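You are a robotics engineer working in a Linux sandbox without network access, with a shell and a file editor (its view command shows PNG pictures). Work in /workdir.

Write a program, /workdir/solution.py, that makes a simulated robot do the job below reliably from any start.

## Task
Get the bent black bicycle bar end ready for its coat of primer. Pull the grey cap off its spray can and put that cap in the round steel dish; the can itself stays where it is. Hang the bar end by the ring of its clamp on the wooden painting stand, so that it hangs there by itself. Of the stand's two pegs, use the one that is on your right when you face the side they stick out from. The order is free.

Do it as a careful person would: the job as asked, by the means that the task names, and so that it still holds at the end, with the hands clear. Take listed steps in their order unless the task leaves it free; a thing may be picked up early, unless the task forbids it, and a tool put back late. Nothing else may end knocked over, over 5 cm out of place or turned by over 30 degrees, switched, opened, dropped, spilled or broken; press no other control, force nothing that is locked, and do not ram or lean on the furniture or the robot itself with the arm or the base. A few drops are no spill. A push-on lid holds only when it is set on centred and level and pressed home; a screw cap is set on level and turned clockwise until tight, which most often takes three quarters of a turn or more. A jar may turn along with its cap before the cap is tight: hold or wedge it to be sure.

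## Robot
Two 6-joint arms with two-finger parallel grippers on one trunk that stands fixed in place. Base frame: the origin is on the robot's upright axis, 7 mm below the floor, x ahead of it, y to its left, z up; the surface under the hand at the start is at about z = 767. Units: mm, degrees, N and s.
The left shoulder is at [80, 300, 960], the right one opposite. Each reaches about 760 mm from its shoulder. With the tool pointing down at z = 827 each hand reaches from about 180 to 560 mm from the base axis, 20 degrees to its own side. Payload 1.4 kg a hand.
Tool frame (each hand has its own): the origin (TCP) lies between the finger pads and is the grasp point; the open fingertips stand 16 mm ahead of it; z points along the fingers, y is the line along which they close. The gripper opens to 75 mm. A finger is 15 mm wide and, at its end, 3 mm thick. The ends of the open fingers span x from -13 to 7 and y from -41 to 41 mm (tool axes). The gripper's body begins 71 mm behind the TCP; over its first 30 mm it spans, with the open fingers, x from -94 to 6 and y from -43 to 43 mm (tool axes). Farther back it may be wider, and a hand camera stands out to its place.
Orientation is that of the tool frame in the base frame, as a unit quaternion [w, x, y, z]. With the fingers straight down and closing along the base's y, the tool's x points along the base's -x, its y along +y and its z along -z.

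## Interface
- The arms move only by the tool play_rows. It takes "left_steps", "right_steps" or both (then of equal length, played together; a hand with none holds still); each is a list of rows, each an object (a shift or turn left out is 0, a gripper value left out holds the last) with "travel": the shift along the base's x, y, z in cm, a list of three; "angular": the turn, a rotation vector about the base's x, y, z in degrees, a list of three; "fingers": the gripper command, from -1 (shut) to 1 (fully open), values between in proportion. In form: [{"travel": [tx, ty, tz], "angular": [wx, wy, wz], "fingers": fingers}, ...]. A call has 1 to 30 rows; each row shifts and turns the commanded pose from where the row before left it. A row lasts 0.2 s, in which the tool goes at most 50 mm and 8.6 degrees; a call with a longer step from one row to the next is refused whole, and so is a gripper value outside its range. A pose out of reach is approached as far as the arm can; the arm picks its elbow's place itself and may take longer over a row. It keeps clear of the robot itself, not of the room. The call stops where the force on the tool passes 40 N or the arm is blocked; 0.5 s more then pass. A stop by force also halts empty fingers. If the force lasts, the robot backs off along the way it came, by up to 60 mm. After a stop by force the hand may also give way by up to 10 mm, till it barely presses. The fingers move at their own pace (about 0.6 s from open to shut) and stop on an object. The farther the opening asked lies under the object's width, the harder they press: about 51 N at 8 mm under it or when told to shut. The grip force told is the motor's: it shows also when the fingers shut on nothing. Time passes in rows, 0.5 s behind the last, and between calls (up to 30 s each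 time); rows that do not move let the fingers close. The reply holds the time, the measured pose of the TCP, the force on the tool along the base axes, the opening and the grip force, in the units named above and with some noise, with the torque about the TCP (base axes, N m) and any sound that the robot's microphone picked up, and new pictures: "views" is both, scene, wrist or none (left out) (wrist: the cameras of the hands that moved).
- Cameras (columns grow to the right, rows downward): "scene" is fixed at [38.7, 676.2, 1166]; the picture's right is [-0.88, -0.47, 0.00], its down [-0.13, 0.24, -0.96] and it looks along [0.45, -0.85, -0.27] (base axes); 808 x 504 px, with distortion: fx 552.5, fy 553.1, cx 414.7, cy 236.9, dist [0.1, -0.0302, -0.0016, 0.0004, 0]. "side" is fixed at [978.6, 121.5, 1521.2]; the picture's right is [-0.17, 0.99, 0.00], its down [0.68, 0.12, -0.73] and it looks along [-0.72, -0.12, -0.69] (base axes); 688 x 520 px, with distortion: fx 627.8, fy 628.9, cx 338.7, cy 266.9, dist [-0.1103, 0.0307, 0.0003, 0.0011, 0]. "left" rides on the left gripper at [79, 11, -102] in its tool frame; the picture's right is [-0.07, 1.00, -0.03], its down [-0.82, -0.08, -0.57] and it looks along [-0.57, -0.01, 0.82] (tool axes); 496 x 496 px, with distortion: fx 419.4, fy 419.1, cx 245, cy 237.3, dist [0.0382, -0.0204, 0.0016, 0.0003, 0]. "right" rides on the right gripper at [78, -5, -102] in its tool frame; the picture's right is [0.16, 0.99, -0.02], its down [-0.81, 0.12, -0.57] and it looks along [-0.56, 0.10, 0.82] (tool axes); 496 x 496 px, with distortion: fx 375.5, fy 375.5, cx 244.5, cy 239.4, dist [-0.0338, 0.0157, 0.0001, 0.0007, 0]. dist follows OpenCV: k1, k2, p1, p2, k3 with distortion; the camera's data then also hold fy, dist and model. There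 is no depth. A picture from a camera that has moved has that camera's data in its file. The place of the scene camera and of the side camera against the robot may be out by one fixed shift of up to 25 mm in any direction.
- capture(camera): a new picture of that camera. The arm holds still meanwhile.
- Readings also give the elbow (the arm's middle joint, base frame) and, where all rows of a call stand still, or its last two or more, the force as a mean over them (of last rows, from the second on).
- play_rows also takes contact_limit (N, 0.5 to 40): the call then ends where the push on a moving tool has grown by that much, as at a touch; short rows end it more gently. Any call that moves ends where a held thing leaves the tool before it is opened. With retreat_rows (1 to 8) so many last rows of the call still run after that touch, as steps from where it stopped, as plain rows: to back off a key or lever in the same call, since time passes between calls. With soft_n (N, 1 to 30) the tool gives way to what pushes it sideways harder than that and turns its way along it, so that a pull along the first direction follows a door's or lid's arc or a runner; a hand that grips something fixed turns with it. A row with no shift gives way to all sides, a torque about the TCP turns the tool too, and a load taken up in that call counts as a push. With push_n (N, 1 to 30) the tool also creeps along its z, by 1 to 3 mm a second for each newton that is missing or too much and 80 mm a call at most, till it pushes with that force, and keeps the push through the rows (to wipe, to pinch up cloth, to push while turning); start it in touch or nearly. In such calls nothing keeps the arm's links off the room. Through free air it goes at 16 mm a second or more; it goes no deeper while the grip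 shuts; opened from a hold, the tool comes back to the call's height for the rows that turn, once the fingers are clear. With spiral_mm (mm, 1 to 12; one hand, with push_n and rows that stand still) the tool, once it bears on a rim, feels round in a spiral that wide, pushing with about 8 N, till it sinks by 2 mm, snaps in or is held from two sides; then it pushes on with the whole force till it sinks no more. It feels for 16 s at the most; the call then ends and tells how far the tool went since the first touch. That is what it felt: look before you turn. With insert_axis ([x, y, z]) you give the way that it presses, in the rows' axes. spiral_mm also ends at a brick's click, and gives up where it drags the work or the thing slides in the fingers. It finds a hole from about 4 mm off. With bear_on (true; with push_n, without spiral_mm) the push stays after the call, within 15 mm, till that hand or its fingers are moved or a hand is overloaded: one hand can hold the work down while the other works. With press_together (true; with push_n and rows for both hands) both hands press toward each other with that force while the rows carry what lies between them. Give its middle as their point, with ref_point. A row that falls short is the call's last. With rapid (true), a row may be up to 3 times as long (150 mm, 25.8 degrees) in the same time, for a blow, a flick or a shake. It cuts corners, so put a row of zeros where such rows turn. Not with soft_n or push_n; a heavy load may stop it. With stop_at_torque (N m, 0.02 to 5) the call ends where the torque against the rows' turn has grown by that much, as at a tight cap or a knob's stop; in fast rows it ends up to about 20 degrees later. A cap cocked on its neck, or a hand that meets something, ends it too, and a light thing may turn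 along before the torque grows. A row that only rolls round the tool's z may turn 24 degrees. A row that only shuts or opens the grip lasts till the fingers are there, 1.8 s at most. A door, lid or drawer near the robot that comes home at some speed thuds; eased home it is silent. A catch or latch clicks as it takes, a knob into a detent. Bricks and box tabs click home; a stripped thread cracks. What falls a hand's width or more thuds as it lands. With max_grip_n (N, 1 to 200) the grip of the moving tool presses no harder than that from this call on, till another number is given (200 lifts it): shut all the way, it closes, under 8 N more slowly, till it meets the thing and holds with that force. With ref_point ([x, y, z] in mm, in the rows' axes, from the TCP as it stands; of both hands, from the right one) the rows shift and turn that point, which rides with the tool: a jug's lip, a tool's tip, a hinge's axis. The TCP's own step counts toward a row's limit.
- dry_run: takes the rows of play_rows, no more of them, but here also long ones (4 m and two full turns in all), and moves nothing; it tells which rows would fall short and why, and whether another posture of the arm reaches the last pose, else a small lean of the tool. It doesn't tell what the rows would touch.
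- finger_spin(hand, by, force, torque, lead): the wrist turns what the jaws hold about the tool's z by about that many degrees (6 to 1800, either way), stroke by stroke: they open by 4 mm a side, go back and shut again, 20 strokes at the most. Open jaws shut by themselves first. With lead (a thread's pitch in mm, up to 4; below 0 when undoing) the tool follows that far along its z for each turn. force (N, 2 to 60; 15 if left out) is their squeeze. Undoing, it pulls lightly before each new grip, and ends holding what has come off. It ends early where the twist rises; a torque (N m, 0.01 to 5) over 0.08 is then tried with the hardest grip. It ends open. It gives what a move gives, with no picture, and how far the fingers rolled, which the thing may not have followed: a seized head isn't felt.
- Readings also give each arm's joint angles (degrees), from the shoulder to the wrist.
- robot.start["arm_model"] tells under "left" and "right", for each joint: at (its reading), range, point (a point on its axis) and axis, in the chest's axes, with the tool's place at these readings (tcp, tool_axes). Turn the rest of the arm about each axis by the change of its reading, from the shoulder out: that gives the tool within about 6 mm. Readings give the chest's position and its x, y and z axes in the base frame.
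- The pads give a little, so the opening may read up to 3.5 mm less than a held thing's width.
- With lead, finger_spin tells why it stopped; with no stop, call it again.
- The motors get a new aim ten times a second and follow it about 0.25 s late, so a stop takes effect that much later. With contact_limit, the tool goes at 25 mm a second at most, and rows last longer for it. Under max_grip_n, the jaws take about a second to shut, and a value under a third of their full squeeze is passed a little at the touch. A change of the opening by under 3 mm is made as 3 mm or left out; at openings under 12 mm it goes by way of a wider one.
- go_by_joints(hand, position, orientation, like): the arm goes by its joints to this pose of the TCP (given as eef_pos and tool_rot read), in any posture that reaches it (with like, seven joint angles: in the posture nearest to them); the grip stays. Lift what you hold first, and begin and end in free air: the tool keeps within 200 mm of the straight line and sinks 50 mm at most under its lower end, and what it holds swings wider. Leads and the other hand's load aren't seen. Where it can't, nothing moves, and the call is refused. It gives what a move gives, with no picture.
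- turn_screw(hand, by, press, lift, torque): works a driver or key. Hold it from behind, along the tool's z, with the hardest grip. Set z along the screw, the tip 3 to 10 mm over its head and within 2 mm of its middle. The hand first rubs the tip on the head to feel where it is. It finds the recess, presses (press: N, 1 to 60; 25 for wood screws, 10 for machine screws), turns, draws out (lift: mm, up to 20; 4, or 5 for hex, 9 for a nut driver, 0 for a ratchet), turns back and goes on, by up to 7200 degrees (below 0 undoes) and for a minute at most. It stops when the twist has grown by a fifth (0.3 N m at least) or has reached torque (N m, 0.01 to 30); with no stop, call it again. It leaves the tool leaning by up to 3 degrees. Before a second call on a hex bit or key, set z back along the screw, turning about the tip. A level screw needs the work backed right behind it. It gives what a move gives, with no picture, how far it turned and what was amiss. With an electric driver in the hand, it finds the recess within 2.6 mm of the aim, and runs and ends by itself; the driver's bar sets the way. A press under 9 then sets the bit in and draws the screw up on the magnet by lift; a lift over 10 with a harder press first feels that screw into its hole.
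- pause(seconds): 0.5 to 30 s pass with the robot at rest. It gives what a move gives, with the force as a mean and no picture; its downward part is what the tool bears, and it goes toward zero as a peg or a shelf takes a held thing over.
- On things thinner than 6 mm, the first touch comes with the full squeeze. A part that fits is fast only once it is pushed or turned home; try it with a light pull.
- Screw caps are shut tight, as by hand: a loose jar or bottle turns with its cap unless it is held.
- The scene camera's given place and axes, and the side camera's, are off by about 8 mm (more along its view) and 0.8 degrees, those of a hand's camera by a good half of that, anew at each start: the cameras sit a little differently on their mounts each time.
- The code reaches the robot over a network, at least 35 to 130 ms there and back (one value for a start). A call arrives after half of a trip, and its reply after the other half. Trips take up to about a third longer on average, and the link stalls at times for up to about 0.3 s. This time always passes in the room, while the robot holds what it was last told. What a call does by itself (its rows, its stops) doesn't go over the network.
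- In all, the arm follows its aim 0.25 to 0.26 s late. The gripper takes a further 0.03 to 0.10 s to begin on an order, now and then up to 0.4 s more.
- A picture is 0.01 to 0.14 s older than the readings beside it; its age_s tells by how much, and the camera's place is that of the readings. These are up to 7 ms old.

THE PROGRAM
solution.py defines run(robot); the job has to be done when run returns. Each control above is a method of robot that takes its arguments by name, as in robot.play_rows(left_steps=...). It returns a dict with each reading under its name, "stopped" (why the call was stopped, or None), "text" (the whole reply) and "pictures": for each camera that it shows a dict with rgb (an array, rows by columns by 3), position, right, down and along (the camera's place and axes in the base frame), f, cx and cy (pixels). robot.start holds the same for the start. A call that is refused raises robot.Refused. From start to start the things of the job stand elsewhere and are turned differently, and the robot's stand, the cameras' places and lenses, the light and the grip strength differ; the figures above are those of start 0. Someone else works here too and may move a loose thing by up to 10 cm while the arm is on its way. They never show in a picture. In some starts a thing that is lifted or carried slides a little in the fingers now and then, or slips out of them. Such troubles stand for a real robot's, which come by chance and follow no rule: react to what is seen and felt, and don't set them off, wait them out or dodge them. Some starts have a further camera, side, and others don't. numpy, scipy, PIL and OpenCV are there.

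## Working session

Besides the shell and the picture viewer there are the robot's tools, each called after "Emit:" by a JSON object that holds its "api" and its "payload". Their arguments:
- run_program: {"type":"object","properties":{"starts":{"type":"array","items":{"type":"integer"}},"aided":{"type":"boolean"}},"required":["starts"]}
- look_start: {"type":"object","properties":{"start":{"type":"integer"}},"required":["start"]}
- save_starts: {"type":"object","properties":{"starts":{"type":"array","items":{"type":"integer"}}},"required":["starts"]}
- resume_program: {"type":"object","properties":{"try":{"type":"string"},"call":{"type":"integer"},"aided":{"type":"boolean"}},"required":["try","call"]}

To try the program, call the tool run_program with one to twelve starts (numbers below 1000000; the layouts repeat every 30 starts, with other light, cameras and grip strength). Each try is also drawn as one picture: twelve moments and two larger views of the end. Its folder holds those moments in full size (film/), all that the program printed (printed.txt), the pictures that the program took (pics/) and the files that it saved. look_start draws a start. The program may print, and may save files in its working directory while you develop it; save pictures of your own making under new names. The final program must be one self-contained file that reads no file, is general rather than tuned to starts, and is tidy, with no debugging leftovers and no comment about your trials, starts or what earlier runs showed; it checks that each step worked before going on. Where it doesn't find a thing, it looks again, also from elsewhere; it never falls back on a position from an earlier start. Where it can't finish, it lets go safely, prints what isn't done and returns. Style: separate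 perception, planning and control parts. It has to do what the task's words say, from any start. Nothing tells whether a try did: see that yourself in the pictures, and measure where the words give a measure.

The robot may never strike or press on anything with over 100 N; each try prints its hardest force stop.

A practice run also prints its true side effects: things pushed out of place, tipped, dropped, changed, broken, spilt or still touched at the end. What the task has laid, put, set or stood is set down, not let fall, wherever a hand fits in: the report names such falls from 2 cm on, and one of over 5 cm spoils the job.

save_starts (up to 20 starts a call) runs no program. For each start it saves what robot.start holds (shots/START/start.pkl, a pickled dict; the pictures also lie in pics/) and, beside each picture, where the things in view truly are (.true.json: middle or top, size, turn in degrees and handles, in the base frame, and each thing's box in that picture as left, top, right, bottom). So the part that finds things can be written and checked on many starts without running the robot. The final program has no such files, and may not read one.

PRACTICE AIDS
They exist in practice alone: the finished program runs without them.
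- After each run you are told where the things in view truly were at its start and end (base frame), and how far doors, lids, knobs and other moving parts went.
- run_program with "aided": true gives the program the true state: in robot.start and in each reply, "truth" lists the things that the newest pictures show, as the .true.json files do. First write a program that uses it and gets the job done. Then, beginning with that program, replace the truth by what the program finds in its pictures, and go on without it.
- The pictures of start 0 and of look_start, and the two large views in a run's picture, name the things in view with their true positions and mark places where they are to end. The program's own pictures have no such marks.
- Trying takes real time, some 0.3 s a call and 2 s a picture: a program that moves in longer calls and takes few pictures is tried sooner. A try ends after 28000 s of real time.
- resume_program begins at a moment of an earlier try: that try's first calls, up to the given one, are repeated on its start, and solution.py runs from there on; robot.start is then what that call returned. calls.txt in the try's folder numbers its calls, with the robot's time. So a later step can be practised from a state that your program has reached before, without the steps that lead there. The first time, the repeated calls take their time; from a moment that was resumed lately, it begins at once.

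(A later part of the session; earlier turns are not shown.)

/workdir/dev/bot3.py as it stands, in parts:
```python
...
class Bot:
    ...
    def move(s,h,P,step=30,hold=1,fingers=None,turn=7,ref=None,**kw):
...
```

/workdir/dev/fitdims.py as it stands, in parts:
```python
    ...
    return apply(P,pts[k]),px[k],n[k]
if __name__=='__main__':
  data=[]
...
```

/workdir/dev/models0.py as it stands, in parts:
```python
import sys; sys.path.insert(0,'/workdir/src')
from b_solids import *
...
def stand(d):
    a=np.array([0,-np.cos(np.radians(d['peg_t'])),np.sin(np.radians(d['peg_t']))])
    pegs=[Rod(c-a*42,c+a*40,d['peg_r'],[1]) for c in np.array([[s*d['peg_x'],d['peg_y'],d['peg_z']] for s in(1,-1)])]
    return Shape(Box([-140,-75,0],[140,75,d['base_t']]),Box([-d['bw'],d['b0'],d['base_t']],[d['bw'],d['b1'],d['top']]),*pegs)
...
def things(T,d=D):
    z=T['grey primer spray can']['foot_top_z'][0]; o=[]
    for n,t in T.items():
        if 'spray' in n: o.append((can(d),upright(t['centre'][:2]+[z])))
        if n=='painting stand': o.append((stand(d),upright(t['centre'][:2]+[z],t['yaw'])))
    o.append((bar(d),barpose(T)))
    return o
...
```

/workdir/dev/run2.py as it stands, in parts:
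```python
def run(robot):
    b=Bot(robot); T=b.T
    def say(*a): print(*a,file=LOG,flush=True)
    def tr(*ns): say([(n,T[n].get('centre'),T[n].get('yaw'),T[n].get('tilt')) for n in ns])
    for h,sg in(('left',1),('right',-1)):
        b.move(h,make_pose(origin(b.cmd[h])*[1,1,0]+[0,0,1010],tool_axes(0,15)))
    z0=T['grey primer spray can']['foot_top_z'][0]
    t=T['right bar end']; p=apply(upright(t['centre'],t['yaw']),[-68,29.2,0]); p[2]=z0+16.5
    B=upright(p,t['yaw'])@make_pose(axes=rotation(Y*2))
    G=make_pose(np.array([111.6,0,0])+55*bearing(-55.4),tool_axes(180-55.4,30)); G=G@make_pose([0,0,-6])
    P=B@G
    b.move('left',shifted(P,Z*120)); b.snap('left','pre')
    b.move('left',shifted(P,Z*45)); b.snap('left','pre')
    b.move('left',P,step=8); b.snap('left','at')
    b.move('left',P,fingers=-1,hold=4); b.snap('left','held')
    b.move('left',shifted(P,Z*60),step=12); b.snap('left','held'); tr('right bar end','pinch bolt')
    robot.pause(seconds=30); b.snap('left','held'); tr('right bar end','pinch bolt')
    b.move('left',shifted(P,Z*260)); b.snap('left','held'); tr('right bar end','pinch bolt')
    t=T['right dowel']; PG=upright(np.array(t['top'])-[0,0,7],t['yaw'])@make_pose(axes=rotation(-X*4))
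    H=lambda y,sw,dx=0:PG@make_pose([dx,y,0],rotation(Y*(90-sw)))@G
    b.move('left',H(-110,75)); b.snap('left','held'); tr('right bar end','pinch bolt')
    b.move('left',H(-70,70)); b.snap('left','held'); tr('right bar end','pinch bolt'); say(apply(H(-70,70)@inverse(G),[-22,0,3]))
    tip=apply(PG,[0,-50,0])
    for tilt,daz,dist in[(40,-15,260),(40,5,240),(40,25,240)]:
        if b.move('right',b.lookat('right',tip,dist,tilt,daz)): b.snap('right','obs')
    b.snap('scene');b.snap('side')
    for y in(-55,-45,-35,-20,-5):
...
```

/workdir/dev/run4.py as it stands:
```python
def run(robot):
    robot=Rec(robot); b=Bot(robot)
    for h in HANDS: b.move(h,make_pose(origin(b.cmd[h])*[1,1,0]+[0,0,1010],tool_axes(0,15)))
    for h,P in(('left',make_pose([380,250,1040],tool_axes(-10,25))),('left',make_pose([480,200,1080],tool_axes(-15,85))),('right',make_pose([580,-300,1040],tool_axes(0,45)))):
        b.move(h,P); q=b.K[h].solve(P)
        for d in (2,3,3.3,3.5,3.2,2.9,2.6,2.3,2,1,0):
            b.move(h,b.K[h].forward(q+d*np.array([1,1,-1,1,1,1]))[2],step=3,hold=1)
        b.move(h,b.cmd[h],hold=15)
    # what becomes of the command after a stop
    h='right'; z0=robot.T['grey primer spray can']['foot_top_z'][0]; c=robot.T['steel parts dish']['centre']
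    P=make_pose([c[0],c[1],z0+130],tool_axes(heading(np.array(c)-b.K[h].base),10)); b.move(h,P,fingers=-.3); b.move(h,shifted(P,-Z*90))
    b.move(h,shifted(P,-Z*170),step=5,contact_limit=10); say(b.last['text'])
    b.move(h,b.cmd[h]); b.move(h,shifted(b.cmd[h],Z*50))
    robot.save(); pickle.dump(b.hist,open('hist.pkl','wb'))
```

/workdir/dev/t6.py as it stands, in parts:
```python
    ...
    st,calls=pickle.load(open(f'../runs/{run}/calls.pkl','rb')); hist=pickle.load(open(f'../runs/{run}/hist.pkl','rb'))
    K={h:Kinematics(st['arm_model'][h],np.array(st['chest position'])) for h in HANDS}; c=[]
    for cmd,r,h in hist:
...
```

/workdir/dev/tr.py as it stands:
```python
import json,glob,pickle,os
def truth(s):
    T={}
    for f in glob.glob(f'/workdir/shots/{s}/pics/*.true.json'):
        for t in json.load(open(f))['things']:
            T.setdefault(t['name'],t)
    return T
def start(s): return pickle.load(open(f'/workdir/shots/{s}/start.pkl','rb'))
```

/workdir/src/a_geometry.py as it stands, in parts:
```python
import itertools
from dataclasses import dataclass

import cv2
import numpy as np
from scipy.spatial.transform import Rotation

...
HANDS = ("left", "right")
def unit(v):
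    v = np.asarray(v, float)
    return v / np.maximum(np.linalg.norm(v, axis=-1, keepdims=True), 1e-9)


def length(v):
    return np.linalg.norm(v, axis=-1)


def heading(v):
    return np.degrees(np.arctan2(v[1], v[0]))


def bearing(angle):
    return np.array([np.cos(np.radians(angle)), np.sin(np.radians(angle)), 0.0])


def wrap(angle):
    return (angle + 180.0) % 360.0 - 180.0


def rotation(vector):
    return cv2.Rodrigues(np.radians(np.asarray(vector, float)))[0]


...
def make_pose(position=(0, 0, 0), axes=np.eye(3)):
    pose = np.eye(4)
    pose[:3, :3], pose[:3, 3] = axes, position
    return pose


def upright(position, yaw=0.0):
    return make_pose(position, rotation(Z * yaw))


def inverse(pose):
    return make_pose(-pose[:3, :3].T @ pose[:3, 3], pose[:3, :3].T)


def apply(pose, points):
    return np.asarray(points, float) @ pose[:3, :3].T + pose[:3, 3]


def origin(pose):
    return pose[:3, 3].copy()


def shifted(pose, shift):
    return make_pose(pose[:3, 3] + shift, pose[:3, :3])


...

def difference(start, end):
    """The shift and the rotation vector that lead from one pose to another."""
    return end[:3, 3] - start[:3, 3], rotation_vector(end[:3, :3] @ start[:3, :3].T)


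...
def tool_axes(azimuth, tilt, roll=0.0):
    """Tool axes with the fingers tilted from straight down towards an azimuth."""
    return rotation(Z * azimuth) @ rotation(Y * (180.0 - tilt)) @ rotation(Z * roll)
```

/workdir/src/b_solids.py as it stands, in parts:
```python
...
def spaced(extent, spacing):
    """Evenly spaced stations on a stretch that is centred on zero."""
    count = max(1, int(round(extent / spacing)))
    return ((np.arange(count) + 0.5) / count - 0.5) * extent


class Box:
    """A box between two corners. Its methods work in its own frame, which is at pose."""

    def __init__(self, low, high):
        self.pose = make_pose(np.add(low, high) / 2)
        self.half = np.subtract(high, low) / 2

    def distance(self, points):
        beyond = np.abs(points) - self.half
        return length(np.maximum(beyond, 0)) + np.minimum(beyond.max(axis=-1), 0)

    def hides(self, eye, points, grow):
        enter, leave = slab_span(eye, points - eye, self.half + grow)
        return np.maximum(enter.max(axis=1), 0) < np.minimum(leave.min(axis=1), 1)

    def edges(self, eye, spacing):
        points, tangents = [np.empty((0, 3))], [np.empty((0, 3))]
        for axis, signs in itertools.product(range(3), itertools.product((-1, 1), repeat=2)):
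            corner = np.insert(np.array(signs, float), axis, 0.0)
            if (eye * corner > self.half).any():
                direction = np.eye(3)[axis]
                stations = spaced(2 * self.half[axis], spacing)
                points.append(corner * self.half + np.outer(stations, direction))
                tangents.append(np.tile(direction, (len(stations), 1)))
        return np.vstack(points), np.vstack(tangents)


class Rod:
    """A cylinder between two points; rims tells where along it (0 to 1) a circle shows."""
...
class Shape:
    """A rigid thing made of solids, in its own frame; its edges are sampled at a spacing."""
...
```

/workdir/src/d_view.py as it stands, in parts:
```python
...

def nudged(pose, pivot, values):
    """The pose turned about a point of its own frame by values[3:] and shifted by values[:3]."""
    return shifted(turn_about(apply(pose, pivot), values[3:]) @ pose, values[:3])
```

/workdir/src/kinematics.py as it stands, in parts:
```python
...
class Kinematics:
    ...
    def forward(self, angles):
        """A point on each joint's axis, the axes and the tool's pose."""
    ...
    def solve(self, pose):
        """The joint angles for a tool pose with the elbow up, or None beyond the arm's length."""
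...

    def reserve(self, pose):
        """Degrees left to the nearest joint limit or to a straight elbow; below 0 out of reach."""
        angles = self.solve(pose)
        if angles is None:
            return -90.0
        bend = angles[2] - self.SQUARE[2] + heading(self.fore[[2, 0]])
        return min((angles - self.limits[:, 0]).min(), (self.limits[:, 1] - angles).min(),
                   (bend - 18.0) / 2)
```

View /workdir/dev/s1.jpg

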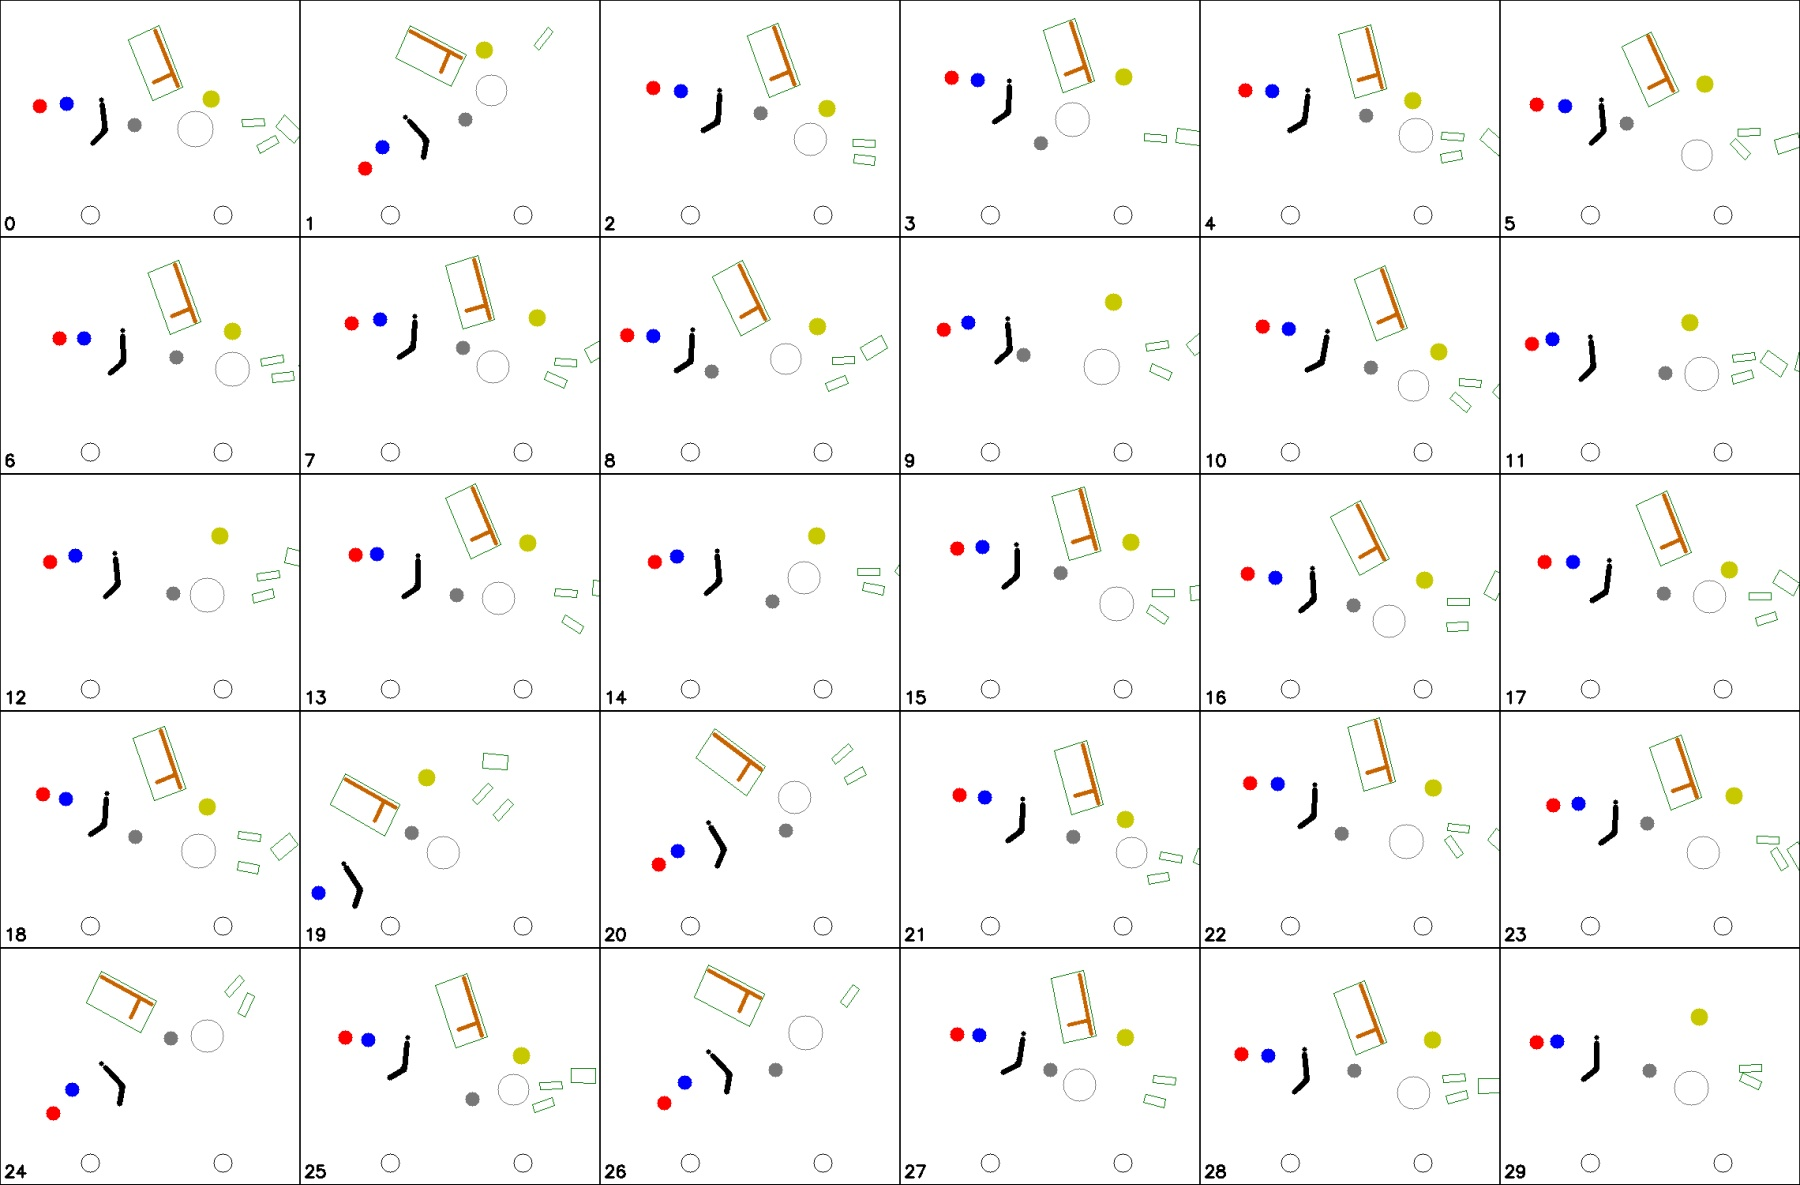

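```bash
cd /workdir/src && cat > c_things.py <<'EOF'
from b_solids import *
from kinematics import *

# ======================================================================================
# What the things of the job, and the robot itself, look like.
# ======================================================================================

# A spray can, from the middle of its foot. The label's borders show as circles.
CAP_RADIUS, CAP_HALF, CAP_SEAT = 32.5, 22.5, 178.5
CAN_WALL = Rod(Z * 3, Z * 152, 33.0, rims=(0.18, 0.775))
CAN = Shape(CAN_WALL, Rod(Z * (CAP_SEAT - CAP_HALF), Z * (CAP_SEAT + CAP_HALF), CAP_RADIUS))
BARE_CAN = Shape(CAN_WALL, Rod(Z * 152, Z * 180, 17.0, rims=()))
CAP = Shape(Rod(-Z * CAP_HALF, Z * CAP_HALF, CAP_RADIUS), spacing=3.0)

# The dish, from the middle of its foot; its rim is what shows best.
DISH_FLOOR = 2.0


def dish_shape(radius):
    return Shape(Rod(Z * 41, Z * 42, radius, rims=(1,)), spacing=6.0)


# The painting stand, from the middle of its foot. Its pegs stick out towards -y,
# so whoever faces them has +x on the right. A peg's frame is at its tip, y towards the board.
RIGHT_PEG, LEFT_PEG = (make_pose([x, -39.5, 256.2], rotation(-X * 4)) for x in (70, -70))
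STAND_FOOT = 15.4
STAND = Shape(Box([-140, -75, 0], [140, 75, STAND_FOOT]), Box([-129, 45.7, STAND_FOOT], [129, 62.8, 290]),
              *(Rod(origin(peg), apply(peg, Y * 84), 6.4, rims=(0,)) for peg in (RIGHT_PEG, LEFT_PEG)),
              spacing=6.0)

# The bar end, from the middle of its ring: x along the tube, y along the ring's axis.
# The tube's far part, its tail, is bent towards -y.
TUBE_RADIUS, RING_RADIUS, RING_HALF = 10.6, 16.0, 12.0
BAR_CORNER, BAR_BEND = X * 111.6, 55.4
BAR_LINE = ([X * 12] + [[88, -45, 0] + 45 * bearing(90 - angle) for angle in np.linspace(0, BAR_BEND, 4)]
            + [BAR_CORNER + 77 * bearing(-BAR_BEND)])
BAR = Shape(Rod(-Y * RING_HALF, Y * RING_HALF, RING_RADIUS), Rod([-21.3, 0, -9], [-21.3, 0, 9], 7.5),
            *(Rod(start, end, TUBE_RADIUS, rims=()) for start, end in zip(BAR_LINE, BAR_LINE[1:-1])),
            Rod(BAR_LINE[-2], BAR_LINE[-1], TUBE_RADIUS, rims=(1,)), spacing=3.0)

TRUNK = Shape(Box([-110, -430, 700], [165, 430, 860]), Rod([-45, 0, 860], [-45, 0, 1800], 30),
              Rod([60, 300, 860], [60, 300, 990], 50), Rod([60, -300, 860], [60, -300, 990], 50))

# A finger's outline as the hand's camera sees it: tool frame, but y from the finger's inner face.
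FULLY_OPEN = 75.0
FINGER_OUTLINE = np.array([[13, 18.6, -55], [9.5, 5.9, -16], [6.5, 2.1, 16],
                           [-4, 0, 15.5], [-16, 0, 1.8], [-43, 0, -40]])
FINGER_ROOT = np.array([[-62, 0, -52], [-62, 0, -70], [14, 22, -70]])

# The hand's bulk as balls (x, y, z, radius).
FINGER_BALLS = np.vstack([np.linspace(first, last, count) for first, last, count in (
    ((5, 1.5, 14.5, 1.5), (6, 3, -16, 3.5), 5), ((5, 4.5, -26, 4.5), (3, 10, -60, 10), 4),
    ((-3, 1.5, 14.5, 1.5), (-37, 8, -44, 8), 7), ((-50, 10, -56, 10), (-82, 10, -64, 10), 3),
    ((-8, 4, -20, 4), (-25, 10, -60, 10), 3))])
HAND_BALLS = np.vstack([[(x, y, -86, 16) for x in (-78, -44, -10) for y in (-46, -16, 16, 46)],
                        np.linspace((-44, 0, -116, 35), (-44, 0, -170, 36), 3),
                        np.linspace((5, 0, -124, 10), (68, 0, -124, 10), 4), [(97, 0, -124, 23)]])


def both_fingers(points, width):
    """Points, or balls, of one finger as they lie on both at an opening."""
    first, second = np.array(points, float), np.array(points, float)
    first[:, 1] += width / 2
    second[:, 1] = -first[:, 1]
    return first, second


class OpenFingers:
    """The outline of the open fingers, to be fitted like a shape."""
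    spacing = 2.5

    @staticmethod
    def edges(eye, spacing):
        points, tangents = [], []
        for corners in both_fingers(FINGER_OUTLINE, FULLY_OPEN):
            for start, end in zip(corners, corners[1:]):
                stations = spaced(length(end - start), spacing)
                points.append((start + end) / 2 + np.outer(stations, unit(end - start)))
                tangents.append(np.tile(unit(end - start), (len(stations), 1)))
        return np.vstack(points), np.vstack(tangents)


@dataclass(eq=False)
class Thing:
    """A shape at a pose: in the base frame or, while it is held, in the tool frame."""
    shape: Shape
    pose: np.ndarray

    @property
    def middle(self):
        return apply(self.pose, self.shape.middle)

    def gap(self, balls):
        return (self.shape.distance(apply(inverse(self.pose), balls[:, :3])) - balls[:, 3]).min()

    def hides(self, eye, points, grow=-0.3):
        back = inverse(self.pose)
        return self.shape.hides(apply(back, eye), apply(back, points), grow)


class Limb(Kinematics):
    """An arm's kinematics together with its calibration, its present state and its bulk."""

    def __init__(self, model, chest):
        super().__init__(model, chest)
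        self.bias = np.eye(4)   # the true tool frame within the one that the motors report
        self.mount = np.eye(4)  # the camera within the true tool frame
        self.angles, self.width, self.load = self.at, FULLY_OPEN, None

    def angles_for(self, pose):
        return self.solve(pose @ inverse(self.bias))

    def pose_at(self, angles):
        return self.forward(angles)[2] @ self.bias

    def balls(self, angles, width, load=None):
        """The bulk of the fingers with their load, of hand and forearm, and of the upper arm."""
        points, axes, tool = self.forward(angles)
        wrist = apply(tool, self.wrist)
        crook = points[2] + 55 * unit(np.cross(points[3] - points[2], axes[2] * self.signs[2]))
        motor = wrist + 58 * axes[4] * self.signs[4]
        forearm = np.linspace([*crook, 42], [*points[3], 45], 7)
        tips = np.vstack([*both_fingers(FINGER_BALLS, width)]
                         + ([moved_balls(load.pose, load.shape.balls)] if load else []))
        return (moved_balls(tool @ self.bias, tips),
                np.vstack([moved_balls(tool @ self.bias, HAND_BALLS), [*motor, 42], forearm]),
                np.linspace([*points[1], 42], [*points[2], 42], 6))
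EOF
python3 - <<'EOF'
import re
s=open('b_solids.py').read()
s=s.replace('''class Box:''','''def moved_balls(pose, balls):
    return np.column_stack([apply(pose, balls[:, :3]), balls[:, 3]])


def gap_between(balls, others):
    return (cdist(balls[:, :3], others[:, :3]) - balls[:, 3:] - others[:, 3]).min()


class Box:''',1)
s=s.replace('''    def distance(self, points):
        return np.min([solid''','''    @cached_property
    def balls(self):
        """Balls (x, y, z, radius) that roughly fill a shape made of rods."""
        return np.array([[*apply(rod.pose, Z * station), rod.radius * 1.15]
                         for rod in self.solids for station in spaced(2 * rod.half, 1.5 * rod.radius)])

    def distance(self, points):
        return np.min([solid''',1)
open('b_solids.py','w').write(s)
s=open('a_geometry.py').read()
s=s.replace("from dataclasses import dataclass\n","from dataclasses import dataclass\nfrom functools import cached_property\n").replace("from scipy.spatial.transform","from scipy.spatial.distance import cdist\nfrom scipy.spatial.transform")
open('a_geometry.py','w').write(s)
s=open('kinematics.py').read()
s=s[:s.index('    def reserve')]+'''    def reserve(self, angles):
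        """Degrees left to the nearest joint limit or to a straight elbow; below 0 out of reach."""
        if angles is None:
            return -90.0
        bend = angles[2] - self.SQUARE[2] + heading(self.fore[[2, 0]])
        return min((angles - self.limits[:, 0]).min(), (self.limits[:, 1] - angles).min(),
                   (bend - 18.0) / 2)

    def torques(self, angles, force):
        """The joint torques (N m) with which the TCP exerts a force (N)."""
        points, axes, tool = self.forward(angles)
        return np.cross(axes, origin(tool) - points) @ force / 1000
'''
open('kinematics.py','w').write(s)
EOF
cat > f_planning.py <<'EOF'
from c_things import *

# ======================================================================================
# Planning: free space, routes, and the choice of grips and viewpoints.
# ======================================================================================

BAR_OPENING = 52.0    # the fingers' opening round the bar end's tube
RING_BEFORE = -30.0   # the ring's middle along the peg, from its tip: before threading,
RING_HOME = 48.0      # and where it is left


class Space:
    """The room in which one arm may move. Fingers and load may touch the table and the target."""

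    def __init__(self, scene, limb, other=None, target=None, width=None, load=None):
        self.limb, self.table, self.target = limb, scene.table, target
        self.width, self.load = width or limb.width, load or limb.load
        self.things = list(scene.things.values()) + [Thing(TRUNK, np.eye(4))]
        self.other = np.vstack(other.balls(other.angles, other.width, other.load)) if other else None

    def gaps(self, angles):
        tips, hand, upper_arm = self.limb.balls(angles, self.width, self.load)
        whole = np.vstack([tips, hand])
        above = hand if self.target else whole
        gaps = [thing.gap(hand if thing is self.target else whole) for thing in self.things]
        gaps += [(above[:, 2] - above[:, 3]).min() - self.table,
                 gap_between(whole[:len(tips) + len(HAND_BALLS)], upper_arm)]
        if self.other is not None:
            gaps.append(gap_between(np.vstack([whole, upper_arm]), self.other))
        return np.array(gaps)

    def risk(self, *poses):
        """Near 0 where the poses leave ample room and reach, near 1 where tight, else infinite."""
        worst = 0.0
        for pose in poses:
            angles = self.limb.angles_for(pose)
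            reserve = self.limb.reserve(angles)
            if reserve < 2.0:
                return np.inf
            gaps = self.gaps(angles)
            if gaps.min() < 2.0:
                return np.inf
            worst = max(worst, np.exp(-gaps / 12).sum() + np.exp(-reserve / 6))
        return worst

    def route(self, goal):
        """Joint angles that lead from where the arm is to the goal pose, or None."""
        ends = [self.limb.angles, self.limb.angles_for(goal)]
        if self.limb.reserve(ends[1]) < 0:
            return None
        end_gaps = [self.gaps(end) for end in ends]
        usual = np.full(len(end_gaps[0]), 35.0)
        usual[len(self.things)] = 70.0  # over the small things that lie on the table

        def is_free(angles):
            allowed = np.min([usual] + [gaps - 3 + 1.2 * max(length(angles - end) - 4, 0)
                                        for end, gaps in zip(ends, end_gaps)], axis=0)
            return self.limb.reserve(angles) > -1 and (self.gaps(angles) > allowed).all()

        return find_route(*ends, is_free)


def steps_between(start, end, step):
    return np.linspace(start, end, int(np.abs(end - start).max() / step) + 2)[1:]


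def find_route(start, goal, is_free, rounds=1500):
    """Grows a random tree from either end till they meet, then cuts the corners."""
    def joins(first, second):
        return all(map(is_free, steps_between(first, second, 2.5)))

    random = np.random.default_rng(0)
    trees = [[[start]], [[goal]]]
    way = [start, goal] if joins(start, goal) else None
    for turn in range(rounds):
        if way:
            break
        own, other = trees[turn % 2], trees[1 - turn % 2]
        aim = start + random.uniform() * (goal - start) + random.normal(0, [20, 30, 30, 30, 20, 20])
        branch = min(own, key=lambda nodes: length(nodes[-1] - aim))
        node = branch[-1] + unit(aim - branch[-1]) * random.uniform(5, 25)
        if joins(branch[-1], node):
            own.append(branch + [node])
            nearest = min(other, key=lambda nodes: length(nodes[-1] - node))
            if joins(node, nearest[-1]):
                way = (own[-1] + nearest[::-1])[::-1 if turn % 2 else 1]
    if not way:
        return None
    for _ in range(2):
        nodes = [way[0]] + [node for pair in zip(way, way[1:]) for node in steps_between(*pair, 8.0)]
        way, at = [nodes[-1]], len(nodes) - 1
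        while at:
            at = next(k for k in range(at) if k == at - 1 or joins(nodes[at], nodes[k]))
            way.append(nodes[at])
    return way[1:]


def cheapest(options):
    """The plan of the (cost, plan) pair that costs least, or None if none is feasible."""
    cost, plan = min(options, key=lambda option: option[0], default=(np.inf, None))
    return plan if cost < np.inf else None


def outward(limb, point):
    return heading(point - limb.base)


@dataclass
class Grip:
    """A tool pose in a thing's frame, and the shift in that frame from which it is approached."""
    pose: np.ndarray
    approach: np.ndarray

    def on(self, thing, away=0.0):
        return thing.pose @ shifted(self.pose, self.approach * away)


def can_holds(scene, limb, can):
    """Nearly level grips round the can's body, with their costs."""
    space = Space(scene, limb, target=can, width=FULLY_OPEN)
    for turn, (tilt, height), rise in itertools.product(
            range(-60, 61, 15), ((78, 107), (84, 119), (90, 131)), (0, 50)):
        azimuth = outward(limb, can.middle) + turn - heading(can.pose[:, 0])
        grip = Grip(make_pose(Z * height, tool_axes(azimuth, tilt)), Z * rise - 62 * bearing(azimuth))
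        yield space.risk(grip.on(can, 1), grip.on(can)) + abs(turn) / 400 + rise / 500, grip


def cap_grips(scene, limb, can):
    """Grips from above on the cap, with their costs."""
    space = Space(scene, limb, target=can, width=FULLY_OPEN)
    for turn, tilt in itertools.product(range(-60, 61, 15), (15, 25, 35, 45)):
        azimuth = outward(limb, can.middle) + turn - heading(can.pose[:, 0])
        grip = Grip(make_pose(Z * (CAP_SEAT + 6), tool_axes(azimuth, tilt)), Z * 55)
        yield space.risk(grip.on(can, 1), grip.on(can)) + abs(turn) / 400 + tilt / 300, grip


def dish_places(scene, limb, dish, load, axes):
    """Tool poses, turned about the vertical from these axes, that stand the held cap in the dish."""
    space = Space(scene, limb, target=dish, width=FULLY_OPEN, load=load)
    standing = abs((axes @ load.pose[:3, 2])[2])
    middle = apply(dish.pose, Z * (DISH_FLOOR + CAP_HALF * standing + CAP_RADIUS * np.sqrt(1.0001 - standing ** 2)))
    for turn in range(-90, 91, 15):
        turned = rotation(Z * (outward(limb, middle) + turn + 90 - heading(axes[:, 1]))) @ axes
        pose = make_pose(middle - turned @ origin(load.pose), turned)
        yield space.risk(shifted(pose, Z * 80), pose) + abs(turn) / 500, pose


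def plan_uncapping(scene, limbs, can, dish):
    """Which arm holds the can and how, and which takes the cap and how."""
    def with_bulk(limb, options, stages):
        return [(cost, grip, np.vstack([part for away in stages for part in limb.balls(
            limb.angles_for(grip.on(can, away)), FULLY_OPEN if len(stages) > 1 else 65.0)]))
                for cost, grip in options if cost < np.inf]

    def placing_cost(limb, grip):
        load = Thing(CAP, inverse(grip.pose) @ make_pose(Z * CAP_SEAT))
        return min(cost for cost, _ in dish_places(scene, limb, dish, load, grip.on(can)[:3, :3]))

    plans = []
    for holder, taker in itertools.permutations(limbs):
        takes = [(cost + placing_cost(taker, grip), grip)
                 for cost, grip in cap_grips(scene, taker, can) if cost < np.inf]
        for (hold_cost, hold, hold_bulk), (take_cost, take, take_bulk) in itertools.product(
                with_bulk(holder, can_holds(scene, holder, can), [0]), with_bulk(taker, takes, [0, 0.4])):
            gap = gap_between(hold_bulk, take_bulk)
            if gap > 2:
                plans.append((hold_cost + take_cost + 2 * np.exp(-gap / 10), (holder, hold, taker, take)))
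    return cheapest(plans)


@dataclass
class Hanging:
    """How the bar end goes on the peg: its swing out of the plumb while it is threaded and
    when it is let go, and the shift in the tool frame by which the open hand leaves."""
    threading: float
    parting: float
    leaving: np.ndarray


def ring_on_peg(stand, depth, swing):
    """The bar end's pose with its ring round the right peg's axis and its bend off the board."""
    return stand.pose @ RIGHT_PEG @ make_pose(Y * depth, rotation(Y * (90 - swing)))


def hangings(scene, limb, stand, load):
    """The ways to hang the bar end as it lies in the hand, with their costs."""
    space = Space(scene, limb, target=stand, width=BAR_OPENING, load=load)
    emptied = Space(scene, limb, target=stand, width=BAR_OPENING)
    emptied.load = None

    def tool(depth, swing):
        return ring_on_peg(stand, depth, swing) @ inverse(load.pose)

    swings = np.arange(-100, 101, 10)
    home = np.array([space.risk(tool(RING_HOME, swing)) for swing in swings])
    entry = [space.risk(*(tool(depth, swing) for depth in (RING_BEFORE - 20, -20, 15))) if risk < np.inf
             else risk for swing, risk in zip(swings, home)]
    for last in np.flatnonzero((home < np.inf) & (np.abs(swings) <= 60)):
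        leaving_risk, leaving = min(((emptied.risk(tool(RING_HOME, swings[last]) @ make_pose(shift)), shift)
                                     for shift in ((0, 0, -45), (30, 0, -35), (-25, 0, -45), (55, 0, 0))))
        for first, swing in enumerate(swings):
            turning = home[min(first, last):max(first, last) + 1].max()
            cost = (max(entry[first], turning, leaving_risk) + entry[first] / 2
                    + (swings[last] / 70) ** 2 + abs(swing - swings[last]) / 400)
            yield cost, Hanging(swing, swings[last], np.array(leaving))


def bar_grips(scene, limb, bar):
    """Grips across the tube of the lying bar end, with their costs."""
    space = Space(scene, limb, target=bar, width=BAR_OPENING)
    face = make_pose(axes=rotation(X * (0 if bar.pose[2, 2] > 0 else 180)))
    sites = [(BAR_CORNER + 52 * bearing(-BAR_BEND), -bearing(-BAR_BEND)), (X * 72, -X)]
    for (site, ringward), sense, tilt in itertools.product(sites, (1, -1), (-15, 0, 15, 30, 42)):
        azimuth = heading(apply(face, ringward * sense))
        grip = Grip(make_pose(site + apply(face, Z * 6), face[:3, :3] @ tool_axes(azimuth, tilt)),
                    apply(face, Z * 70))
        yield space.risk(grip.on(bar), grip.on(bar, 1)) + abs(tilt - 20) / 300 + (sense < 0) * 0.5, grip


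def plan_bar(scene, limbs, bar, stand):
    """The arm and the grip with which the bar end is best taken in order to hang it."""
    plans = []
    for limb in limbs:
        for cost, grip in bar_grips(scene, limb, bar):
            if cost < np.inf:
                ways = hangings(scene, limb, stand, Thing(BAR, inverse(grip.pose)))
                plans.append((cost + min((way[0] for way in ways), default=np.inf), (limb, grip)))
    return cheapest(plans)
EOF
cd ../dev && cat > tplan.py <<'EOF'
import sys; sys.path.insert(0,'/workdir/src')
from f_planning import *
from tr import *
import time,types
np.set_printoptions(suppress=True,precision=0,linewidth=190)
def true_things(T):
    z=T['grey primer spray can']['foot_top_z'][0]; o={}
    for n,k in(('grey primer spray can','can'),('gloss blue spray can','blue'),('gloss red spray can','red')):
        if n in T: o[k]=Thing(CAN,upright(T[n]['centre'][:2]+[z]))
    t=T['steel parts dish']; o['dish']=Thing(dish_shape(t['size'][1]/2),upright(t['centre'][:2]+[z]))
    t=T['right dowel']; o['stand']=Thing(STAND,upright(t['top'][:2]+[z],t['yaw'])@make_pose([-70,0,0]))
    t=T['right bar end']; p=apply(upright(t['centre'],t['yaw']),[-68,29.2,0]); p[2]=z+16.5
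    o['bar']=Thing(BAR,upright(p,t['yaw'])@make_pose(axes=rotation(Y*2)))
    return types.SimpleNamespace(table=z,things=o)
if __name__=='__main__':
  d=start(0); L=[Limb(d['arm_model'][h],np.array(d['chest position'])) for h in HANDS]
  for s in map(int,sys.argv[1:]) if sys.argv[1:] else range(30):
    sc=true_things(truth(s)); o=sc.things; t0=time.time(); out=[s]
    p=plan_uncapping(sc,L,o['can'],o['dish'])
    if p:
        for l,g in(p[:2],p[2:]):
            P=g.on(o['can']); q=l.angles_for(P); sp=Space(sc,l,target=o['can'])
            out+=['LR'[L.index(l)],'%+3d t%d'%(round(wrap(heading(P[:,2])-outward(l,origin(P)))),round(np.degrees(np.arccos(-P[2,2])))),'r%2d g%2d'%(min(l.reserve(q),l.reserve(l.angles_for(g.on(o['can'],1)))),sp.gaps(q).min())]
        out+=['up%2d'%p[1].approach[2],'gap%2d'%gap_between(np.vstack(p[0].balls(p[0].angles_for(p[1].on(o['can'])),65)),np.vstack(p[2].balls(p[2].angles_for(p[3].on(o['can'])),75)))]
    t1=time.time(); o['can'].shape=BARE_CAN; out.append('|')
    p=plan_bar(sc,L,o['bar'],o['stand'])
    if p:
        l,g=p; ld=Thing(BAR,inverse(g.pose)); c,H=min(hangings(sc,l,o['stand'],ld),key=lambda x:x[0]); sp=Space(sc,l,target=o['stand'],width=52,load=ld)
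        q=[l.angles_for(ring_on_peg(o['stand'],dd,sw)@g.pose) for dd,sw in((-50,H.threading),(0,H.threading),(48,H.threading),(48,H.parting))]
        out+=['LR'[L.index(l)],'x%d t%d'%(g.pose[0,3],round(np.degrees(np.arcsin(-g.pose[2,0])))),'pick r%d g%d'%(l.reserve(l.angles_for(g.on(o['bar']))),Space(sc,l,target=o['bar'],width=52).gaps(l.angles_for(g.on(o['bar']))).min()),'c%.2f'%c,H.threading,H.parting,H.leaving,'r%d g%d'%(min(map(l.reserve,q)),min(sp.gaps(x).min() for x in q))]
    print(*out,'%.0f %.0fs'%(t1-t0,time.time()-t1))
EOF
python3 tplan.py
```

```text
0 R +45 t84 r21 g12 L -60 t45 r22 g40 up50 gap20 | L x72 t15 pick r37 g42 c0.31 20 10 [-25   0 -45] r11 g29 1 0s
1 L -60 t78 r11 g14 R +45 t35 r16 g44 up 0 gap21 | R x72 t30 pick r15 g50 c0.53 30 30 [-25   0 -45] r11 g19 1 0s
2 L -45 t90 r18 g10 R  +0 t35 r16 g44 up50 gap15 | L x141 t42 pick r43 g18 c0.87 70 50 [-25   0 -45] r11 g21 1 0s
3 L -45 t78 r14 g14 R +45 t35 r15 g44 up 0 gap21 | L x141 t30 pick r40 g50 c0.85 60 20 [-25   0 -45] r7 g12 1 0s
4 L -45 t90 r15 g10 R  +0 t35 r20 g44 up 0 gap15 | 1 0s
5 R +45 t78 r25 g14 L -60 t35 r21 g44 up 0 gap20 | L x141 t30 pick r36 g50 c0.38 60 30 [-25   0 -45] r23 g28 1 0s
6 L -15 t84 r13 g12 R  +0 t25 r19 g49 up 0 gap11 | L x141 t42 pick r36 g18 c1.21 70 60 [-25   0 -45] r10 g16 1 0s
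7 L -45 t90 r20 g10 R  +0 t35 r15 g44 up50 gap15 | L x141 t42 pick r43 g18 c1.13 80 50 [-25   0 -45] r5 g9 1 0s
8 R +45 t78 r26 g14 L -60 t35 r20 g44 up 0 gap20 | L x72 t15 pick r33 g30 c0.22 10 10 [-25   0 -45] r18 g29 0 0s
9 R +45 t90 r23 g10 L  +0 t45 r35 g40 up 0 gap15 | L x141 t30 pick r43 g12 c0.36 50 10 [-25   0 -45] r15 g22 0 0s
10 L -30 t84 r15 g12 R +15 t25 r22 g49 up 0 gap13 | L x141 t42 pick r43 g18 c1.28 70 60 [  0   0 -45] r6 g12 1 0s
11 L -45 t84 r17 g12 R +45 t25 r18 g49 up 0 gap17 | L x141 t15 pick r47 g66 c0.74 60 40 [-25   0 -45] r8 g14 1 0s
12 L -45 t90 r18 g10 R  +0 t35 r24 g44 up 0 gap14 | L x141 t30 pick r41 g50 c0.83 40 40 [-25   0 -45] r10 g19 1 0s
13 L -30 t84 r14 g12 R +15 t35 r18 g44 up 0 gap13 | 1 0s
14 L -45 t78 r23 g14 R +60 t35 r17 g44 up 0 gap21 | L x141 t42 pick r44 g18 c0.68 50 50 [  0   0 -45] r12 g43 1 0s
15 L -30 t90 r13 g10 R +15 t45 r14 g40 up 0 gap13 | L x141 t42 pick r40 g18 c1.01 70 40 [-25   0 -45] r4 g11 0 0s
16 L -30 t84 r10 g12 R +15 t35 r22 g44 up 0 gap14 | L x141 t30 pick r43 g50 c1.45 60 60 [ 30   0 -35] r8 g9 1 0s
17 L -45 t90 r13 g10 R  +0 t35 r21 g44 up 0 gap14 | L x141 t42 pick r45 g18 c1.03 70 60 [-25   0 -45] r12 g21 1 0s
18 R +60 t78 r11 g14 L -45 t35 r24 g44 up 0 gap22 | L x72 t30 pick r36 g50 c0.74 30 30 [  0   0 -45] r4 g46 1 0s
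19 R -45 t90 r22 g10 L -60 t25 r14 g49 up 0 gap15 | L x72 t0 pick r43 g18 c1.31 50 50 [ 30   0 -35] r16 g8 1 0s
20 L -45 t90 r22 g10 R  +0 t35 r29 g44 up 0 gap15 | R x72 t30 pick r11 g50 c0.49 40 30 [-25   0 -45] r11 g29 1 0s
21 L -30 t84 r19 g12 R +15 t25 r19 g49 up 0 gap12 | L x141 t42 pick r44 g18 c1.13 80 50 [-25   0 -45] r5 g9 1 0s
22 L -45 t84 r15 g12 R  +0 t45 r21 g40 up 0 gap13 | L x141 t42 pick r41 g18 c1.57 70 60 [-25   0 -45] r3 g8 1 0s
23 R +45 t90 r18 g10 L  +0 t45 r25 g40 up 0 gap15 | L x141 t42 pick r42 g18 c0.49 60 40 [  0   0 -45] r17 g32 1 0s
24 L -45 t90 r22 g10 R +15 t45 r12 g40 up 0 gap14 | 0 0s
25 L -45 t84 r16 g12 R +45 t15 r17 g53 up 0 gap18 | L x141 t15 pick r40 g66 c0.31 30 30 [-25   0 -45] r22 g34 1 0s
26 L -60 t78 r11 g14 R +45 t35 r21 g44 up 0 gap21 | R x141 t30 pick r12 g49 c1.11 40 30 [ 30   0 -35] r19 g10 1 0s
27 L -30 t84 r12 g12 R +15 t35 r14 g44 up 0 gap13 | L x72 t30 pick r36 g49 c0.86 20 20 [-25   0 -45] r5 g10 1 0s
28 L -45 t84 r18 g12 R  +0 t35 r18 g44 up50 gap13 | L x141 t30 pick r35 g50 c1.12 70 50 [-25   0 -45] r14 g10 1 0s
29 L -45 t84 r17 g12 R  +0 t35 r15 g44 up 0 gap13 | L x141 t30 pick r45 g50 c1.37 60 60 [ 30   0 -35] r11 g13 1 0s
```

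```bash
cd /workdir/src && python3 - <<'EOF'
s=open('f_planning.py').read()
s=s.replace("RING_HOME = 48.0 ","RING_HOME = 42.0 ")
s=s[:s.index('def bar_grips')]+'''def bar_grips(bar):
    """Grips from above across the tube of the lying bar end, with what speaks against each."""
    face = make_pose(axes=rotation(X * (0 if bar.pose[2, 2] > 0 else 180)))
    sites = [(BAR_CORNER + 50 * bearing(-BAR_BEND), -bearing(-BAR_BEND)), (X * 74, -X), (X * 48, -X)]
    for (site, ringward), sense, tilt in itertools.product(sites, (1, -1), (-25, -12, 0, 14, 28, 40)):
        axes = face[:3, :3] @ tool_axes(heading(apply(face, ringward * sense)), tilt)
        yield (abs(tilt - 10) / 300 + (sense < 0) * 0.3,
               Grip(make_pose(site + apply(face, Z * 6), axes), apply(face, Z * 70)))


def picking_risk(scene, limb, bar, grip):
    return Space(scene, limb, target=bar, width=BAR_OPENING).risk(grip.on(bar), grip.on(bar, 1))


def resting_places(scene, bar):
    """The bar end as it could lie on free parts of the table between the known things."""
    middles = np.float32([thing.middle[:2] for thing in scene.things.values()])
    hull = cv2.convexHull(middles)
    for x, y in itertools.product(*map(np.arange, middles.min(axis=0), middles.max(axis=0), (35, 35))):
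        if cv2.pointPolygonTest(hull, (float(x), float(y)), True) > -40:
            for turn in range(-90, 91, 30):
                pose = nudged(bar.pose, BAR.middle, np.r_[[x, y] - bar.middle[:2], 0, Z * turn])
                balls = moved_balls(pose, BAR.balls)
                if all(thing is bar or thing.gap(balls) > 30 for thing in scene.things.values()):
                    yield Thing(BAR, pose)


def plan_bar(scene, limbs, bar, stand, detour_cost):
    """The arm and the grip for the bar end and, if it is better first laid down elsewhere
    to be taken anew, that place."""
    finishes = []
    for limb, (cost, grip) in itertools.product(limbs, bar_grips(bar)):
        ways = hangings(scene, limb, stand, Thing(BAR, inverse(grip.pose)))
        finishes.append((cost + min((way[0] for way in ways), default=np.inf), limb, grip))
    finishes.sort(key=lambda finish: finish[0])
    plans = [(cost + picking_risk(scene, limb, bar, grip), (limb, grip, None)) for cost, limb, grip in finishes]
    direct = min(cost for cost, _ in plans)
    finishes = [finish for finish in finishes if finish[0] + detour_cost < direct][:12]
    starts = sorted(((cost + picking_risk(scene, limb, bar, grip), limb, grip)
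                     for limb, (cost, grip) in itertools.product(limbs, bar_grips(bar))),
                    key=lambda start: start[0])[:4]
    for place in resting_places(scene, bar) if finishes else ():
        finish = min(cost + picking_risk(scene, limb, place, grip) for cost, limb, grip in finishes)
        if finish + detour_cost < direct:
            plans += [(detour_cost + finish + (cost + picking_risk(scene, limb, place, grip)) / 2,
                       (limb, grip, place)) for cost, limb, grip in starts]
    return cheapest(plans)
'''
open('f_planning.py','w').write(s)
s=open('d_view.py').read(); i=s.index('def nudged'); n=s[i:]; open('d_view.py','w').write(s[:i].rstrip()+'\n')
s=open('a_geometry.py').read(); s=s.replace('def difference',n+'\n\ndef difference'); open('a_geometry.py','w').write(s)
s=open('../dev/tplan.py').read()
s=s.replace("o['bar'],o['stand'])\n","o['bar'],o['stand'],.3)\n").replace("l,g=p;","l,g,place=p; out=[s]\n        if place: out+=['via',place.middle[:2],round(heading(-place.pose[:,0]))]; o['bar']=place; l,g,_=plan_bar(sc,L,o['bar'],o['stand'],9)\n       ").replace("(48,","(42,")
open('../dev/tplan.py','w').write(s)
EOF
cd ../dev; python3 tplan.py
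```

```text
0 L x48 t14 pick r32 g49 c0.29 10 10 [-25   0 -45] r13 g25 1 1s
1 R x48 t40 pick r19 g25 c0.47 30 30 [-25   0 -45] r10 g27 1 0s
2 via [ 379. -102.] -4 R x139 t14 pick r14 g57 c0.62 70 30 [-25   0 -45] r19 g21 1 2s
3 L x139 t28 pick r40 g55 c0.79 60 20 [-25   0 -45] r4 g17 1 1s
4 via [429.  81.] 23 R x74 t14 pick r11 g29 c1.43 40 40 [-25   0 -45] r26 g4 1 1s
5 L x139 t28 pick r37 g55 c0.37 60 30 [-25   0 -45] r22 g31 1 1s
6 via [444.  77.] 32 R x74 t28 pick r23 g51 c0.73 80 30 [-25   0 -45] r10 g17 1 3s
7 L x139 t40 pick r43 g24 c1.30 70 60 [-25   0 -45] r15 g12 1 1s
8 L x48 t14 pick r28 g43 c0.23 10 10 [-25   0 -45] r18 g25 0 1s
9 via [419.   7.] 4 R x74 t14 pick r24 g51 c0.16 10 10 [-25   0 -45] r27 g30 0 3s
10 via [443.  94.] 20 R x74 t28 pick r20 g46 c0.43 80 30 [-25   0 -45] r18 g42 1 2s
11 L x48 t0 pick r23 g60 c0.46 0 0 [-25   0 -45] r19 g16 1 1s
12 via [456.  52.] 36 R x48 t28 pick r19 g27 c0.28 30 30 [-25   0 -45] r22 g37 1 2s
13 via [476. 127.] -1 R x74 t40 pick r12 g24 c0.40 40 40 [-25   0 -45] r33 g39 1 2s
14 via [464. 102.] 34 R x74 t28 pick r16 g55 c0.28 40 20 [-25   0 -45] r23 g38 1 2s
15 via [454. -96.] 1 R x74 t28 pick r38 g34 c0.64 70 20 [-25   0 -45] r11 g22 0 2s
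16 via [414. 133.] 4 R x74 t28 pick r13 g13 c0.51 70 20 [-25   0 -45] r14 g21 1 2s
17 via [449. 110.] 24 R x74 t28 pick r16 g33 c0.52 70 20 [-25   0 -45] r12 g26 1 2s
18 via [481. -48.] -4 R x74 t14 pick r20 g48 c0.19 20 20 [-25   0 -45] r28 g33 1 2s
19 L x48 t-12 pick r40 g48 c1.26 40 40 [ 30   0 -35] r13 g5 1 1s
20 via [389.  75.] 92 R x139 t14 pick r32 g66 c0.33 40 30 [  0   0 -45] r18 g30 1 2s
21 via [439.  81.] -2 R x74 t28 pick r18 g52 c0.70 80 30 [-25   0 -45] r14 g29 1 2s
22 via [416. -49.] -1 R x74 t14 pick r31 g32 c0.16 10 10 [-25   0 -45] r25 g30 1 3s
23 via [404. -70.] -2 R x48 t14 pick r31 g30 c0.21 10 10 [-25   0 -45] r26 g25 1 2s
24 via [443.  51.] 75 R x139 t28 pick r38 g55 c1.29 60 60 [  0   0 -45] r9 g15 0 1s
25 L x139 t14 pick r40 g66 c0.30 30 30 [-25   0 -45] r22 g36 1 1s
26 via [417.  23.] 15 R x139 t14 pick r27 g55 c1.02 30 20 [-25   0 -45] r10 g6 1 1s
27 L x74 t14 pick r24 g51 c0.75 10 10 [-25   0 -45] r5 g11 1 1s
28 L x74 t14 pick r37 g66 c1.23 30 10 [-25   0 -45] r7 g3 1 1s
29 via [444. 194.] 30 R x74 t40 pick r12 g24 c0.47 70 30 [-25   0 -45] r17 g32 1 2s
```

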